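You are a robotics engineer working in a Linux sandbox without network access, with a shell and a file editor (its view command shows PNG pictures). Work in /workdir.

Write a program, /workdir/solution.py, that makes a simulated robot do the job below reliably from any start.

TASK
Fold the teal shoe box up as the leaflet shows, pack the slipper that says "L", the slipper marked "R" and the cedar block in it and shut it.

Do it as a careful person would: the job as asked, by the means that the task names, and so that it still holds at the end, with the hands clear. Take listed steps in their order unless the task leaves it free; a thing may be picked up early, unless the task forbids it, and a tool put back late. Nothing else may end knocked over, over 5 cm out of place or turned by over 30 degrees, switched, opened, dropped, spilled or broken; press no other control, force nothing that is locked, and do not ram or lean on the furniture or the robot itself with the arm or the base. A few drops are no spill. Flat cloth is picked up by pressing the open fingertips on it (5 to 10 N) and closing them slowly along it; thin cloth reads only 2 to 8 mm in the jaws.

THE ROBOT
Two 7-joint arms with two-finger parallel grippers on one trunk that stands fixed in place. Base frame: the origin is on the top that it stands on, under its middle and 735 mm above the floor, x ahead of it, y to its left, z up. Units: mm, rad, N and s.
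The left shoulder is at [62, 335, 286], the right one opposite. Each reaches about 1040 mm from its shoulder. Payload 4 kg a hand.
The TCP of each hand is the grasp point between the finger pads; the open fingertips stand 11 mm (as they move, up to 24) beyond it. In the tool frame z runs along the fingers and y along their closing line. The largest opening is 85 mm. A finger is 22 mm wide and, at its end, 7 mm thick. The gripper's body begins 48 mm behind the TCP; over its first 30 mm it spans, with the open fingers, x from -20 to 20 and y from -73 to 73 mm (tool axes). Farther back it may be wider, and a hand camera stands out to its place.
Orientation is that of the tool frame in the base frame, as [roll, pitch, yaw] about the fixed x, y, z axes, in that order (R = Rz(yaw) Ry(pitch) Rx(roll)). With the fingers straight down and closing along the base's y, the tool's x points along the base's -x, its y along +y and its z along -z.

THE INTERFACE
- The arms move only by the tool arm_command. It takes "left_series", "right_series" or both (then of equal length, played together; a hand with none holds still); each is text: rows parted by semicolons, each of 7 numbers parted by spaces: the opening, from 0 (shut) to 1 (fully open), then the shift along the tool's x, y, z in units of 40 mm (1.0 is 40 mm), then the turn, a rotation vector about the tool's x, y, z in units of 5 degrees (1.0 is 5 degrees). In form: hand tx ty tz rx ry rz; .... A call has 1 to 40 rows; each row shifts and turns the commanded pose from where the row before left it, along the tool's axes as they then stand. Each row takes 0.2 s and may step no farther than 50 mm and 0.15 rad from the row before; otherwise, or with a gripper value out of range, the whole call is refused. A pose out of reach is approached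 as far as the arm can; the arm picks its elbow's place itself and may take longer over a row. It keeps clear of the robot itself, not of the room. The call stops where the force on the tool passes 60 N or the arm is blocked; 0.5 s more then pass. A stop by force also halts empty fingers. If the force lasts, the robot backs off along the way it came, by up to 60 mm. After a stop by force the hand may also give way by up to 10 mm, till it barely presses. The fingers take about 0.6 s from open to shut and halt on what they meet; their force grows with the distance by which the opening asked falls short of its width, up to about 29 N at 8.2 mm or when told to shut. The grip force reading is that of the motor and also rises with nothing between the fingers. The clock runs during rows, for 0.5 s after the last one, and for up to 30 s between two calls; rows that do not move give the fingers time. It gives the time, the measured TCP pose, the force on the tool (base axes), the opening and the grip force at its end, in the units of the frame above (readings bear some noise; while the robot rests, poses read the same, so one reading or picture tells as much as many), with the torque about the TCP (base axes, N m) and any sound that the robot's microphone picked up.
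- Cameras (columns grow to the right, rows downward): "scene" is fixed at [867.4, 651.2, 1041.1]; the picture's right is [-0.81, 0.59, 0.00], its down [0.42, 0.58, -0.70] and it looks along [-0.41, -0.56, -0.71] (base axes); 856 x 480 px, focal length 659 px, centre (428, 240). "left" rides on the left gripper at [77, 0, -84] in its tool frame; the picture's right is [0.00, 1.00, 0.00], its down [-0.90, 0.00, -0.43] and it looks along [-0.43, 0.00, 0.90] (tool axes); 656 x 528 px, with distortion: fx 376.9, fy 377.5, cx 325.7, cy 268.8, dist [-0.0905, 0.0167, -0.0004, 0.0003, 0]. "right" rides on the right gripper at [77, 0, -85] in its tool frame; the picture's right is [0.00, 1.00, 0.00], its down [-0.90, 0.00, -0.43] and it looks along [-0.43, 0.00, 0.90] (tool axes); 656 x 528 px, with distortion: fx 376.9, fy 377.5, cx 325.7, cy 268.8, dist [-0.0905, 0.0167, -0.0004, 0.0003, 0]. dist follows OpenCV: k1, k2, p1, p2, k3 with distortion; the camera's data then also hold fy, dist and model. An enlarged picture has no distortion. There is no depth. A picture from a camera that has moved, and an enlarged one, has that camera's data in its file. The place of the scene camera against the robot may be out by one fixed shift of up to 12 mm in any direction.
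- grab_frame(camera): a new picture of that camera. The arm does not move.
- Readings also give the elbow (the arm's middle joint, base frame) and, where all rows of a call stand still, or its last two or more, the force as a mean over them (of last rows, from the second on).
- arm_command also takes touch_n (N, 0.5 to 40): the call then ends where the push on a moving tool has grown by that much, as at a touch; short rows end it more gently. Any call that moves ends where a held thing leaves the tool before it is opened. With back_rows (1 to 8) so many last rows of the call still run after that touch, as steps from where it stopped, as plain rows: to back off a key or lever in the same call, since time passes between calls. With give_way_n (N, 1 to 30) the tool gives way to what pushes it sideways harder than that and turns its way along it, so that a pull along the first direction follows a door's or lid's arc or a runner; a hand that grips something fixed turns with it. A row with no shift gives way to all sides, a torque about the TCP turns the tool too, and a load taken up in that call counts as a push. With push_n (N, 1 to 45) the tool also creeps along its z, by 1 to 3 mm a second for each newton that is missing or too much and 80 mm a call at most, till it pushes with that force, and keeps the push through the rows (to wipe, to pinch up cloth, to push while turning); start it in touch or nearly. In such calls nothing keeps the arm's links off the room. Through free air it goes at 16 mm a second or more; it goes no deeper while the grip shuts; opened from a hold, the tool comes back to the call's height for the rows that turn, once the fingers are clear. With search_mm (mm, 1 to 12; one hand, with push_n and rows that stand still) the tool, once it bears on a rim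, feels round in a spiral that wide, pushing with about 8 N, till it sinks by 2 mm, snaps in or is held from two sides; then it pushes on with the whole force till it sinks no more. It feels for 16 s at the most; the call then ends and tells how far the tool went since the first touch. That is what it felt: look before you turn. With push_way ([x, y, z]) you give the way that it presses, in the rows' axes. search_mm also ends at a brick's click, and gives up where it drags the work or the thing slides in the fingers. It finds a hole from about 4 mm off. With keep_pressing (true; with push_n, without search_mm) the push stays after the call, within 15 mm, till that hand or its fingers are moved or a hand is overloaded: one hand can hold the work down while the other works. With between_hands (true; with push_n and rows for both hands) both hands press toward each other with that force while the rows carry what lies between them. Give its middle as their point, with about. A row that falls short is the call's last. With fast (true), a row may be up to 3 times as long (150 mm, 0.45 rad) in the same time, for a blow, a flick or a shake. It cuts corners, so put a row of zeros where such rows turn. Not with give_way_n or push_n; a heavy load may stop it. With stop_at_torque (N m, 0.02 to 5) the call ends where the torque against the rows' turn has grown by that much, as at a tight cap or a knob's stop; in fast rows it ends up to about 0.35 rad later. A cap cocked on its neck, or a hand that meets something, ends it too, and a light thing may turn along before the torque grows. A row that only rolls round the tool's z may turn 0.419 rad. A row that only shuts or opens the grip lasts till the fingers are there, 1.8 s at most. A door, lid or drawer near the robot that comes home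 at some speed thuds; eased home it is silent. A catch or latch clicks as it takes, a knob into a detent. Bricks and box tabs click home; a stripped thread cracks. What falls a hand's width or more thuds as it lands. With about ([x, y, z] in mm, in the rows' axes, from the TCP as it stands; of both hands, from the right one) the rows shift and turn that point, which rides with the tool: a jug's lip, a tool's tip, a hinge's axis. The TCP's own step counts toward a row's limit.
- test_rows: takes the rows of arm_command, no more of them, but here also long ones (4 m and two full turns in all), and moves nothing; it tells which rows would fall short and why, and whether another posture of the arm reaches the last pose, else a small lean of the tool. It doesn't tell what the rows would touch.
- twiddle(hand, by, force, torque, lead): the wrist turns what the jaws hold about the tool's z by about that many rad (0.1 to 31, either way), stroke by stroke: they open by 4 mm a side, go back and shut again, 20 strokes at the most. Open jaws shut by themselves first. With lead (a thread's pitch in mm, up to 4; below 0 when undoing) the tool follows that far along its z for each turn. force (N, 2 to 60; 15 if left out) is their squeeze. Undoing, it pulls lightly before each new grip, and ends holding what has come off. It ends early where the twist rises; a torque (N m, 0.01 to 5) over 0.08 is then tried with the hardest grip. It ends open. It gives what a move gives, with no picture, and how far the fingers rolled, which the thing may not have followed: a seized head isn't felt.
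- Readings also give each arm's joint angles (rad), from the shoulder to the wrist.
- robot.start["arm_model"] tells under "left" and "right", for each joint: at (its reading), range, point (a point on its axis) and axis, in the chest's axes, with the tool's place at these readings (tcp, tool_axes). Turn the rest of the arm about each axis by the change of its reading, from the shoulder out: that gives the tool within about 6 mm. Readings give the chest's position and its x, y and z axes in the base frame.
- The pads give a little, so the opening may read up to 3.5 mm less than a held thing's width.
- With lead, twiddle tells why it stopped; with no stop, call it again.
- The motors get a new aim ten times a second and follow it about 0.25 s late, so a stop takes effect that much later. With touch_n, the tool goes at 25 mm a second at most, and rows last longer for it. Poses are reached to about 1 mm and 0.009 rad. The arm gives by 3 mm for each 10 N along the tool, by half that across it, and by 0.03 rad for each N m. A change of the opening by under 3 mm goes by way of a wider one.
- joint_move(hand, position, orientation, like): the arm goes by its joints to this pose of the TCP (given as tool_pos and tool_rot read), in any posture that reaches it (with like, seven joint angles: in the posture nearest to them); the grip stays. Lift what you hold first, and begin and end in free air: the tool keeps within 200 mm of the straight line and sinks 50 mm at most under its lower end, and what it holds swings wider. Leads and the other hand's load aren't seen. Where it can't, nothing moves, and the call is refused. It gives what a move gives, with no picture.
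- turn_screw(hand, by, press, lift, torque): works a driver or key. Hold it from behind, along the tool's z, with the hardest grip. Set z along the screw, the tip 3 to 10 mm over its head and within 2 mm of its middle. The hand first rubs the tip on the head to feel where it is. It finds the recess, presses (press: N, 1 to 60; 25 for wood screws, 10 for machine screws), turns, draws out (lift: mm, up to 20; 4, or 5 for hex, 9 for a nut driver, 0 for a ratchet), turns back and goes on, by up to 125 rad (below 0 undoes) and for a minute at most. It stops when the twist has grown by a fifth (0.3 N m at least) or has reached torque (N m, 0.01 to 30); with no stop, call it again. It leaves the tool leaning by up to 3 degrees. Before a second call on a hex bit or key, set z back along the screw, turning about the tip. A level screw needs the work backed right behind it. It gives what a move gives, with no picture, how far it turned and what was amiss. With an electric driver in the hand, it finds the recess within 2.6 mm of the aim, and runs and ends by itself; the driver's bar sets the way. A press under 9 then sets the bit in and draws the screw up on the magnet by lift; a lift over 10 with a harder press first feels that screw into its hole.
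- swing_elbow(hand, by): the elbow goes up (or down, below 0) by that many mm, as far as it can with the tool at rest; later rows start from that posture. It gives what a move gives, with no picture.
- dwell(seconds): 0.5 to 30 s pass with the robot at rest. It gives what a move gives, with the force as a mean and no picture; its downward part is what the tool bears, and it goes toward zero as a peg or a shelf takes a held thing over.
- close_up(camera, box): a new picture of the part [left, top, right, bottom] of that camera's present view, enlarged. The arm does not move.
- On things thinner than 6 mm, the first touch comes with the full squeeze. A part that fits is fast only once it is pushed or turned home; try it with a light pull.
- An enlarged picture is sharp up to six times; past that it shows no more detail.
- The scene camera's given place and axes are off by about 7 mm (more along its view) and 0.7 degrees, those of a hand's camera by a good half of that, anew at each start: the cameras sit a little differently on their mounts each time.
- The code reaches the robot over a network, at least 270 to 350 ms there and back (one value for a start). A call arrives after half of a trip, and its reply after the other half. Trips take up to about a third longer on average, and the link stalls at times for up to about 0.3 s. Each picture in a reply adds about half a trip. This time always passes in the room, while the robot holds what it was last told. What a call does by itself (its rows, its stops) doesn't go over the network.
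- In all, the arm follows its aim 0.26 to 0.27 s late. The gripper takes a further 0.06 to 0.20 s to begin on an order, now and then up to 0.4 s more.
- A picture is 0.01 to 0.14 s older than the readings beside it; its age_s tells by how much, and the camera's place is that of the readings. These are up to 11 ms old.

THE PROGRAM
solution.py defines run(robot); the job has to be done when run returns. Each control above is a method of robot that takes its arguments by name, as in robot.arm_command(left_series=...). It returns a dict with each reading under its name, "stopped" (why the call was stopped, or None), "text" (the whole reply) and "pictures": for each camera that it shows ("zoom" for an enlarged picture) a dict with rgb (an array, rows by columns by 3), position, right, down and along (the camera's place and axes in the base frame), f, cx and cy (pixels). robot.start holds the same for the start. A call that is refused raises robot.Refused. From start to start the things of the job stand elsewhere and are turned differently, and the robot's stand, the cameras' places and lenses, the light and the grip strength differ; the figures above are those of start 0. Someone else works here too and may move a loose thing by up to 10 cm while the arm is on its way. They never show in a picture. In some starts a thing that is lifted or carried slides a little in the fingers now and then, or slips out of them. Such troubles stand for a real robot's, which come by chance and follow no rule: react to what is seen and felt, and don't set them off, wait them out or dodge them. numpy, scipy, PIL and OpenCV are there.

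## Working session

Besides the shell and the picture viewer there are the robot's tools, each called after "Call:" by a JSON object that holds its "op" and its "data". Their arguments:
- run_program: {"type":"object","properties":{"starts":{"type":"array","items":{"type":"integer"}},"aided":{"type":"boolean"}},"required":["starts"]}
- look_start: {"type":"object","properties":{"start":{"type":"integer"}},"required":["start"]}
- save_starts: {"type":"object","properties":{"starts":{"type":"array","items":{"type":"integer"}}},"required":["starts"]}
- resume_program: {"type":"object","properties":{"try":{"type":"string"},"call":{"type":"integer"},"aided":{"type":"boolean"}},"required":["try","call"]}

Start 0 reads:
clock: 0.0
left_tool_pos: [365.6, 88.1, 333.0]
left_tool_rot: [3.142, 0.0, -3.142]
left_contact_force: [0.3, 0.8, 0.4]
left_ft_torque: [-0.04, 0.04, 0.01]
left_width: 85.4
left_grasp_force: 0.0
left_joint angles: [0.429, 0.208, -0.295, 1.552, 0.061, 1.391, 2.412]
left_elbow: [144.3, 302.0, 695.7]
right_tool_pos: [478.6, -257.7, 320.1]
right_tool_rot: [3.141, 0.002, 3.14]
right_contact_force: [-0.2, -0.8, 0.0]
right_ft_torque: [0.01, 0.01, 0.0]
right_width: 85.4
right_grasp_force: 0.0
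right_joint angles: [-0.593, 0.586, -1.319, 1.457, 0.565, 1.527, 2.435]
right_elbow: [247.4, -468.0, 641.1]
chest position: [-0.0, 0.2, 285.8]
chest axes: [[1.0, -0.0002, 0.0], [0.0002, 1.0, 0.0], [0.0, 0.0, 1.0]]
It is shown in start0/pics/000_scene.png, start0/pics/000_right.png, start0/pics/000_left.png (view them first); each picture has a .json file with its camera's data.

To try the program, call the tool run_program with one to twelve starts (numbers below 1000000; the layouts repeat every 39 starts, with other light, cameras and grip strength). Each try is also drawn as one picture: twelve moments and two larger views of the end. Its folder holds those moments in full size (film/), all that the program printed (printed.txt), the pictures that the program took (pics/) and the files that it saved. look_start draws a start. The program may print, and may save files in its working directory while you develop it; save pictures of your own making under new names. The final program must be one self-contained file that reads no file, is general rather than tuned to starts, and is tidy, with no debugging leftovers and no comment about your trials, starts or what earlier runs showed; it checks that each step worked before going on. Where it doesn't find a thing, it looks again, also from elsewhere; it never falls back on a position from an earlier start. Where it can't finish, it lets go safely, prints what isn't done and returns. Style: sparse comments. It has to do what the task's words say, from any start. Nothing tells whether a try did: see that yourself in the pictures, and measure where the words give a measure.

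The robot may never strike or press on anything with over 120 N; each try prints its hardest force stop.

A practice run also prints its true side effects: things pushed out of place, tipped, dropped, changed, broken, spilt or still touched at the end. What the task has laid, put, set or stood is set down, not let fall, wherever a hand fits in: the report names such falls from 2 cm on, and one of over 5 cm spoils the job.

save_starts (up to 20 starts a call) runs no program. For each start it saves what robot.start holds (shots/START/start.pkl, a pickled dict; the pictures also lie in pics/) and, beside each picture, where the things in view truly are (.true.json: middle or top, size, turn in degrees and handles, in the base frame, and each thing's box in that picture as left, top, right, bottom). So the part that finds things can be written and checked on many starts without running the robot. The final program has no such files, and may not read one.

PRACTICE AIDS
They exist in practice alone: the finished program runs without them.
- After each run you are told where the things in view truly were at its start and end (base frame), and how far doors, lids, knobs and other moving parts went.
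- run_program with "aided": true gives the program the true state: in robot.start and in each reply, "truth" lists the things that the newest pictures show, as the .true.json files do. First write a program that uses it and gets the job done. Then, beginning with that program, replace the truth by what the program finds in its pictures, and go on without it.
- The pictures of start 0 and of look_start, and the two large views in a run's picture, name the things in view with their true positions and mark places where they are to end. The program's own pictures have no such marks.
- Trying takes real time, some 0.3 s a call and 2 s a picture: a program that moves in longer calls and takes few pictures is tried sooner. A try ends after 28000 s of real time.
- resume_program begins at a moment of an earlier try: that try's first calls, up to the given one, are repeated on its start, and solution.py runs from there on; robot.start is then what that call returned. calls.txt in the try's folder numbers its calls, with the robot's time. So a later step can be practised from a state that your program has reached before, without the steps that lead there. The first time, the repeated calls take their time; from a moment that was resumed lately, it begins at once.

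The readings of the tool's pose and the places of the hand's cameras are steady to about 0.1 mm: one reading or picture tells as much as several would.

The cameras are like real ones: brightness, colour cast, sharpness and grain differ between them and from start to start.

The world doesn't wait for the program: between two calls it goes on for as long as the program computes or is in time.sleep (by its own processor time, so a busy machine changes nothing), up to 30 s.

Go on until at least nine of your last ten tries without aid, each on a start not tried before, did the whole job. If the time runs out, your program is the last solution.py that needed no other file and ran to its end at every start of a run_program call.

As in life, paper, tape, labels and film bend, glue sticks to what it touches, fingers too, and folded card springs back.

```bash
cd /workdir; ls -laR . | head -50; cat start0/pics/*.json; nproc; free -g; python3 -c "import cv2,scipy,numpy;print(cv2.__version__,scipy.__version__,numpy.__version__)"
```

```text
.:
total 16
drwxr-xr-x  4 agent agent 4096 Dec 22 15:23 .
drwxr-xr-x 22 root  root  4096 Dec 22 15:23 ..
drwxr-xr-x  2 agent agent 4096 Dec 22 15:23 pics
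drwxr-xr-x  3 agent agent 4096 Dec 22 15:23 start0

./pics:
total 8
drwxr-xr-x 2 agent agent 4096 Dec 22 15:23 .
drwxr-xr-x 4 agent agent 4096 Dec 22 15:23 ..

./start0:
total 12
drwxr-xr-x 3 agent agent 4096 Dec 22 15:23 .
drwxr-xr-x 4 agent agent 4096 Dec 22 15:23 ..
drwxr-xr-x 2 agent agent 4096 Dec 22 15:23 pics

./start0/pics:
total 1284
drwxr-xr-x 2 agent agent   4096 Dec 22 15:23 .
drwxr-xr-x 3 agent agent   4096 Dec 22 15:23 ..
-rw-r--r-- 1 agent agent    271 Jan  1  1970 000_left.json
-rw-r--r-- 1 agent agent 391427 Jan  1  1970 000_left.png
-rw-r--r-- 1 agent agent    274 Jan  1  1970 000_right.json
-rw-r--r-- 1 agent agent 378733 Jan  1  1970 000_right.png
-rw-r--r-- 1 agent agent    196 Jan  1  1970 000_scene.json
-rw-r--r-- 1 agent agent 519682 Jan  1  1970 000_scene.png
{"position": [288.3, 88.0, 416.8], "right": [0.0023, 1.0, -0.001], "down": [0.9028, -0.0016, 0.4299], "along": [0.4299, -0.0018, -0.9028], "f": 376.9, "cx": 325.7, "cy": 268.8, "fy": 377.5, "dist": [-0.0905, 0.0167, -0.0004, 0.0003, 0], "model": "radial", "age_s": 0.045}{"position": [401.7, -257.0, 404.4], "right": [0.0027, 1.0, -0.0006], "down": [0.9026, -0.0022, 0.4305], "along": [0.4305, -0.0018, -0.9026], "f": 376.9, "cx": 325.7, "cy": 268.8, "fy": 377.5, "dist": [-0.0905, 0.0167, -0.0004, 0.0003, 0], "model": "radial", "age_s": 0.037}{"position": [867.4, 651.2, 1041.1], "right": [-0.8061, 0.5917, 0.0], "down": [0.4227, 0.5759, -0.6998], "along": [-0.4141, -0.5641, -0.7144], "f": 659.4, "cx": 428.0, "cy": 240.0, "age_s": 0.065}2
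               total        used        free      shared  buff/cache   available
Mem:               3           0           3           0           0           3
Swap:              0           0           0
4.12.0 1.16.1 2.3.5
```

View /workdir/start0/pics/000_scene.png

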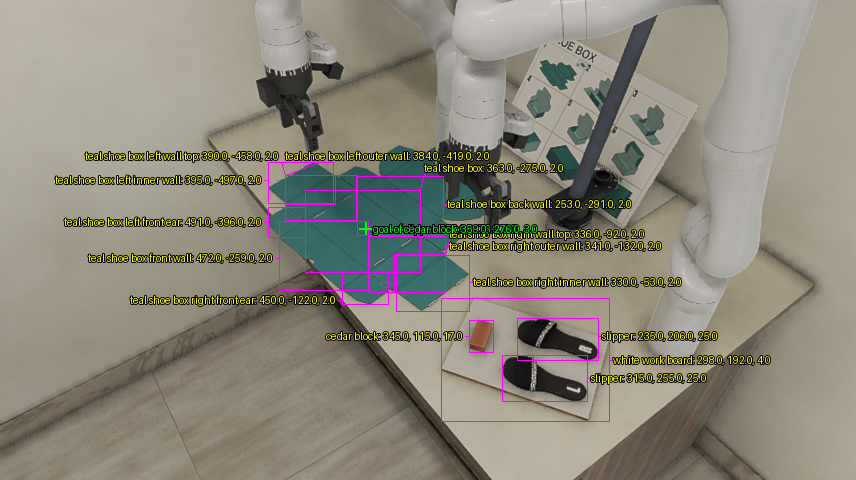

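View /workdir/start0/pics/000_right.png

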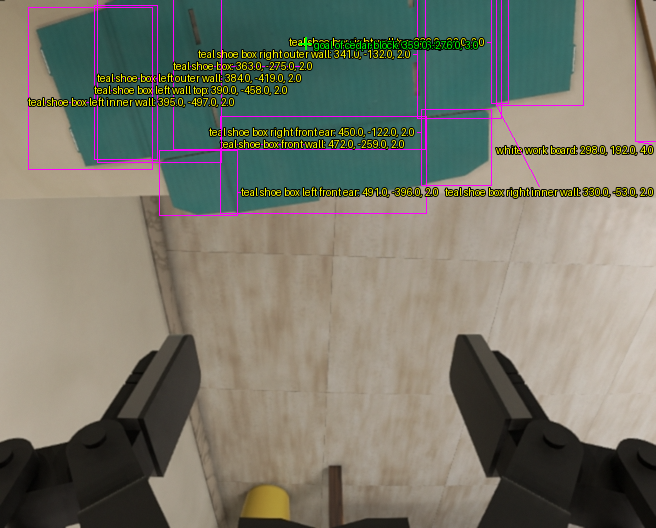

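View /workdir/start0/pics/000_left.png

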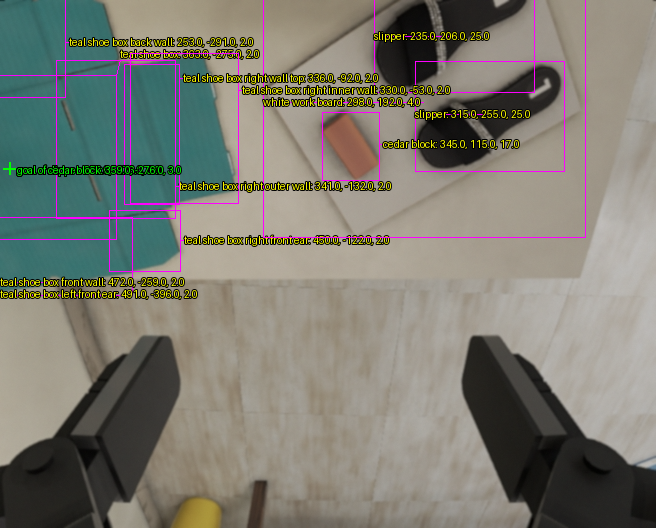

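Call:
{"op": "save_starts", "data": {"starts": [0,1,2,3,4,5,6,7,8,9,10,11,12,13,14,15,16,17,18,19]}}

```text
shots/0: start.pkl, pics/000_scene.true.json, pics/000_right.true.json, pics/000_left.true.json
shots/1: start.pkl, pics/000_scene.true.json, pics/000_right.true.json, pics/000_left.true.json
shots/2: start.pkl, pics/000_scene.true.json, pics/000_right.true.json, pics/000_left.true.json
shots/3: start.pkl, pics/000_scene.true.json, pics/000_right.true.json, pics/000_left.true.json
shots/4: start.pkl, pics/000_scene.true.json, pics/000_right.true.json, pics/000_left.true.json
shots/5: start.pkl, pics/000_scene.true.json, pics/000_right.true.json, pics/000_left.true.json
shots/6: start.pkl, pics/000_scene.true.json, pics/000_right.true.json, pics/000_left.true.json
shots/7: start.pkl, pics/000_scene.true.json, pics/000_right.true.json, pics/000_left.true.json
shots/8: start.pkl, pics/000_scene.true.json, pics/000_right.true.json, pics/000_left.true.json
shots/9: start.pkl, pics/000_scene.true.json, pics/000_right.true.json, pics/000_left.true.json
shots/10: start.pkl, pics/000_scene.true.json, pics/000_right.true.json, pics/000_left.true.json
shots/11: start.pkl, pics/000_scene.true.json, pics/000_right.true.json, pics/000_left.true.json
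shots/12: start.pkl, pics/000_scene.true.json, pics/000_right.true.json, pics/000_left.true.json
shots/13: start.pkl, pics/000_scene.true.json, pics/000_right.true.json, pics/000_left.true.json
shots/14: start.pkl, pics/000_scene.true.json, pics/000_right.true.json, pics/000_left.true.json
shots/15: start.pkl, pics/000_scene.true.json, pics/000_right.true.json, pics/000_left.true.json
shots/16: start.pkl, pics/000_scene.true.json, pics/000_right.true.json, pics/000_left.true.json
shots/17: start.pkl, pics/000_scene.true.json, pics/000_right.true.json, pics/000_left.true.json
shots/18: start.pkl, pics/000_scene.true.json, pics/000_right.true.json, pics/000_left.true.json
shots/19: start.pkl, pics/000_scene.true.json, pics/000_right.true.json, pics/000_left.true.json
```

```bash
cd /workdir; ls shots/0 shots/0/pics; cat shots/0/pics/000_scene.true.json; echo; python3 -c "
import pickle
d=pickle.load(open('shots/0/start.pkl','rb'))
for k,v in d.items():
    if k!='pictures': print(k,':',v)
for k,v in d['pictures'].items(): print(k,{a:b for a,b in v.items() if a!='rgb'})
"
python3 -c "
import cv2,numpy as np
ims=[cv2.resize(cv2.imread(f'shots/{i}/pics/000_scene.png'),(642,360)) for i in range(12)]
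cv2.imwrite('/tmp/m.png',np.vstack([np.hstack(ims[i*3:i*3+3]) for i in range(4)]))
"
```

```text
shots/0:
pics
start.pkl

shots/0/pics:
000_left.json
000_left.png
000_left.true.json
000_right.json
000_right.png
000_right.true.json
000_scene.json
000_scene.png
000_scene.true.json
{"time_s": 0.0, "things": [{"name": "teal shoe box", "centre": [363.0, -275.0, 2.0], "size": [216.0, 148.0, 3.0], "yaw": 98.0, "tilt": 0, "foot_top_z": [0.0, 3.0], "box": [305, 190, 420, 272]}, {"name": "slipper", "centre": [315.0, 255.0, 25.0], "size": [152.0, 64.0, 34.0], "yaw": -58.0, "tilt": 0, "foot_top_z": [8.0, 42.0], "box": [502, 355, 587, 401]}, {"name": "teal shoe box inside", "top": [359.0, -276.0, 3.0], "size": [172.0, 121.0], "yaw": 98.0}, {"name": "slipper", "centre": [235.0, 206.0, 25.0], "size": [152.0, 64.0, 34.0], "yaw": -61.0, "tilt": 0, "foot_top_z": [8.0, 42.0], "box": [517, 318, 598, 360]}, {"name": "cedar block", "centre": [345.0, 115.0, 17.0], "size": [60.0, 30.0, 17.0], "yaw": -145.0, "tilt": 0, "foot_top_z": [8.0, 25.0], "box": [469, 320, 493, 352]}, {"name": "teal shoe box front wall", "centre": [472.0, -259.0, 2.0], "moves": "turns", "axis": [0.15, -0.99, 0.0], "pivot": [436.0, -264.0, 2.0], "now": 0.0, "shut_open": [90.0, 0.0], "box": [279, 221, 368, 290]}, {"name": "teal shoe box right front ear", "centre": [450.0, -122.0, 2.0], "handles": [[442.0, -95.0, 2.0]], "moves": "turns", "axis": [0.99, 0.15, 0.0], "pivot": [457.0, -155.0, 2.0], "now": -0.0, "shut_open": [90.0, 0.0], "box": [342, 272, 388, 304]}, {"name": "teal shoe box left front ear", "centre": [491.0, -396.0, 2.0], "handles": [[491.0, -425.0, 2.0]], "moves": "turns", "axis": [-0.99, -0.15, 0.0], "pivot": [488.0, -363.0, 2.0], "now": -0.0, "shut_open": [90.0, 0.0], "box": [268, 207, 305, 237]}, {"name": "white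 work board", "centre": [298.0, 192.0, 4.0], "size": [180.0, 270.0, 8.0], "yaw": -149.0, "tilt": 0, "foot_top_z": [0.0, 8.0], "box": [441, 298, 609, 421]}, {"name": "teal shoe box right inner wall", "centre": [330.0, -53.0, 2.0], "handles": [[326.0, -25.0, 2.0]], "moves": "turns", "axis": [0.99, 0.15, 0.0], "pivot": [335.0, -89.0, 2.0], "now": 0.0, "shut_open": [90.0, 0.0], "box": [396, 255, 469, 311]}, {"name": "teal shoe box right outer wall", "centre": [341.0, -132.0, 2.0], "moves": "turns", "axis": [0.99, 0.15, 0.0], "pivot": [347.0, -168.0, 2.0], "now": 0.0, "shut_open": [90.0, 0.0], "box": [369, 236, 445, 292]}, {"name": "teal shoe box left outer wall", "centre": [384.0, -419.0, 2.0], "moves": "turns", "axis": [-0.99, -0.15, 0.0], "pivot": [378.0, -382.0, 2.0], "now": 0.0, "shut_open": [90.0, 0.0], "box": [285, 175, 356, 220]}, {"name": "teal shoe box right wall top", "centre": [336.0, -92.0, 2.0], "moves": "turns", "axis": [0.99, 0.15, 0.0], "pivot": [336.0, -96.0, 2.0], "now": 0.0, "shut_open": [90.0, 0.0], "box": [394, 254, 445, 292]}, {"name": "teal shoe box left wall top", "centre": [390.0, -458.0, 2.0], "moves": "turns", "axis": [-0.99, -0.15, 0.0], "pivot": [389.0, -454.0, 2.0], "now": 0.0, "shut_open": [90.0, 0.0], "box": [285, 175, 335, 204]}, {"name": "teal shoe box back wall", "centre": [253.0, -291.0, 2.0], "moves": "turns", "axis": [-0.15, 0.99, 0.0], "pivot": [289.0, -286.0, 2.0], "now": -0.0, "shut_open": [90.0, 0.0], "box": [357, 176, 443, 235]}, {"name": "teal shoe box left inner wall", "centre": [395.0, -497.0, 2.0], "handles": [[399.0, -525.0, 2.0]], "moves": "turns", "axis": [-0.99, -0.15, 0.0], "pivot": [390.0, -461.0, 2.0], "now": 0.0, "shut_open": [90.0, 0.0], "box": [268, 162, 333, 203]}]}
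stopped : None
text : clock: 0.0
left_tool_pos: [365.6, 88.1, 333.0]
left_tool_rot: [3.142, 0.0, -3.142]
left_contact_force: [0.3, 0.8, 0.4]
left_ft_torque: [-0.04, 0.04, 0.01]
left_width: 85.4
left_grasp_force: 0.0
left_joint angles: [0.429, 0.208, -0.295, 1.552, 0.061, 1.391, 2.412]
left_elbow: [144.3, 302.0, 695.7]
right_tool_pos: [478.6, -257.7, 320.1]
right_tool_rot: [3.141, 0.002, 3.14]
right_contact_force: [-0.2, -0.8, 0.0]
right_ft_torque: [0.01, 0.01, 0.0]
right_width: 85.4
right_grasp_force: 0.0
right_joint angles: [-0.593, 0.586, -1.319, 1.457, 0.565, 1.527, 2.435]
right_elbow: [247.4, -468.0, 641.1]
chest position: [-0.0, 0.2, 285.8]
chest axes: [[1.0, -0.0002, 0.0], [0.0002, 1.0, 0.0], [0.0, 0.0, 1.0]]
clock : 0.0
left_tool_pos : [365.6, 88.1, 333.0]
left_tool_rot : [3.142, 0.0, -3.142]
left_contact_force : [0.3, 0.8, 0.4]
left_ft_torque : [-0.04, 0.04, 0.01]
left_width : 85.4
left_grasp_force : 0.0
left_joint angles : [0.429, 0.208, -0.295, 1.552, 0.061, 1.391, 2.412]
left_elbow : [144.3, 302.0, 695.7]
right_tool_pos : [478.6, -257.7, 320.1]
right_tool_rot : [3.141, 0.002, 3.14]
right_contact_force : [-0.2, -0.8, 0.0]
right_ft_torque : [0.01, 0.01, 0.0]
right_width : 85.4
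right_grasp_force : 0.0
right_joint angles : [-0.593, 0.586, -1.319, 1.457, 0.565, 1.527, 2.435]
right_elbow : [247.4, -468.0, 641.1]
chest position : [-0.0, 0.2, 285.8]
chest axes : [[1.0, -0.0002, 0.0], [0.0002, 1.0, 0.0], [0.0, 0.0, 1.0]]
arm_model : {'left': {'at': [0.43005, 0.20787, -0.29531, 1.55107, 0.06109, 1.39155, 2.41135], 'range': [[-3.05433, 3.05433], [-2.19911, 2.19911], [-3.05433, 3.05433], [0.03491, 2.53073], [-3.05433, 3.05433], [-2.04204, 2.04204], [-3.05433, 3.05433]], 'point': [[60.0, 330.0, -128.3], [62.2, 334.9, 0.0], [104.4, 322.6, 205.9], [139.7, 299.7, 412.1], [288.3, 158.1, 375.4], [365.8, 88.4, 356.5], [365.7, 88.3, 189.0]], 'axis': [[0.0, 0.0, -1.0], [0.4169, 0.9089, 0.0], [0.1876, -0.0861, 0.9785], [0.6577, 0.7508, -0.0601], [0.7331, -0.6564, -0.1781], [0.6671, 0.745, 0.0], [0.0001, -0.0001, -1.0]], 'slides': [False, False, False, False, False, False, False], 'tcp': [365.7, 88.3, 47.0], 'tool_axes': [[-1.0, 0.0001, -0.0001], [0.0001, 1.0, -0.0001], [0.0001, -0.0001, -1.0]]}, 'right': {'at': [-0.59359, 0.58591, -1.31947, 1.45805, 0.56618, 1.52699, 2.43543], 'range': [[-3.05433, 3.05433], [-2.19911, 2.19911], [-3.05433, 3.05433], [0.03491, 2.53073], [-3.05433, 3.05433], [-2.04204, 2.04204], [-3.05433, 3.05433]], 'point': [[60.0, -330.0, -128.3], [57.0, -334.5, 0.0], [149.9, -404.8, 175.3], [242.9, -465.7, 354.0], [398.1, -326.5, 348.5], [478.5, -257.7, 344.0], [478.6, -257.5, 176.5]], 'axis': [[0.0, 0.0, 1.0], [0.5593, 0.829, 0.0], [-0.4584, 0.3093, -0.8332], [-0.5299, 0.6576, 0.5356], [-0.7606, -0.6478, 0.0429], [-0.6484, 0.7613, -0.0004], [-0.001, -0.0004, 1.0]], 'slides': [False, False, False, False, False, False, False], 'tcp': [478.7, -257.5, 34.5], 'tool_axes': [[-1.0, 0.0007, -0.001], [0.0007, 1.0, 0.0004], [0.001, 0.0004, -1.0]]}}
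scene {'position': array([ 867.4,  651.2, 1041.1]), 'right': array([-0.8061,  0.5917,  0.    ]), 'down': array([ 0.4227,  0.5759, -0.6998]), 'along': array([-0.4141, -0.5641, -0.7144]), 'f': 659.4, 'cx': 428.0, 'cy': 240.0, 'age_s': 0.065}
right {'position': array([ 401.7, -257. ,  404.4]), 'right': array([ 2.7e-03,  1.0e+00, -6.0e-04]), 'down': array([ 0.9026, -0.0022,  0.4305]), 'along': array([ 0.4305, -0.0018, -0.9026]), 'f': 376.9, 'cx': 325.7, 'cy': 268.8, 'fy': 377.5, 'dist': array([-0.0905,  0.0167, -0.0004,  0.0003,  0.    ]), 'model': 'radial', 'age_s': 0.037}
left {'position': array([288.3,  88. , 416.8]), 'right': array([ 0.0023,  1.    , -0.001 ]), 'down': array([ 0.9028, -0.0016,  0.4299]), 'along': array([ 0.4299, -0.0018, -0.9028]), 'f': 376.9, 'cx': 325.7, 'cy': 268.8, 'fy': 377.5, 'dist': array([-0.0905,  0.0167, -0.0004,  0.0003,  0.    ]), 'model': 'radial', 'age_s': 0.045}
```

Call:
{"op": "save_starts", "data": {"starts": [20,21,22,23,24,25,26,27,28,29,30,31,32,33,34,35,36,37,38]}}

```text
shots/20: start.pkl, pics/000_scene.true.json, pics/000_right.true.json, pics/000_left.true.json
shots/21: start.pkl, pics/000_scene.true.json, pics/000_right.true.json, pics/000_left.true.json
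shots/22: start.pkl, pics/000_scene.true.json, pics/000_right.true.json, pics/000_left.true.json
shots/23: start.pkl, pics/000_scene.true.json, pics/000_right.true.json, pics/000_left.true.json
shots/24: start.pkl, pics/000_scene.true.json, pics/000_right.true.json, pics/000_left.true.json
shots/25: start.pkl, pics/000_scene.true.json, pics/000_right.true.json, pics/000_left.true.json
shots/26: start.pkl, pics/000_scene.true.json, pics/000_right.true.json, pics/000_left.true.json
shots/27: start.pkl, pics/000_scene.true.json, pics/000_right.true.json, pics/000_left.true.json
shots/28: start.pkl, pics/000_scene.true.json, pics/000_right.true.json, pics/000_left.true.json
shots/29: start.pkl, pics/000_scene.true.json, pics/000_right.true.json, pics/000_left.true.json
shots/30: start.pkl, pics/000_scene.true.json, pics/000_right.true.json, pics/000_left.true.json
shots/31: start.pkl, pics/000_scene.true.json, pics/000_right.true.json, pics/000_left.true.json
shots/32: start.pkl, pics/000_scene.true.json, pics/000_right.true.json, pics/000_left.true.json
shots/33: start.pkl, pics/000_scene.true.json, pics/000_right.true.json, pics/000_left.true.json
shots/34: start.pkl, pics/000_scene.true.json, pics/000_right.true.json, pics/000_left.true.json
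shots/35: start.pkl, pics/000_scene.true.json, pics/000_right.true.json, pics/000_left.true.json
shots/36: start.pkl, pics/000_scene.true.json, pics/000_right.true.json, pics/000_left.true.json
shots/37: start.pkl, pics/000_scene.true.json, pics/000_right.true.json, pics/000_left.true.json
shots/38: start.pkl, pics/000_scene.true.json, pics/000_right.true.json, pics/000_left.true.json
```

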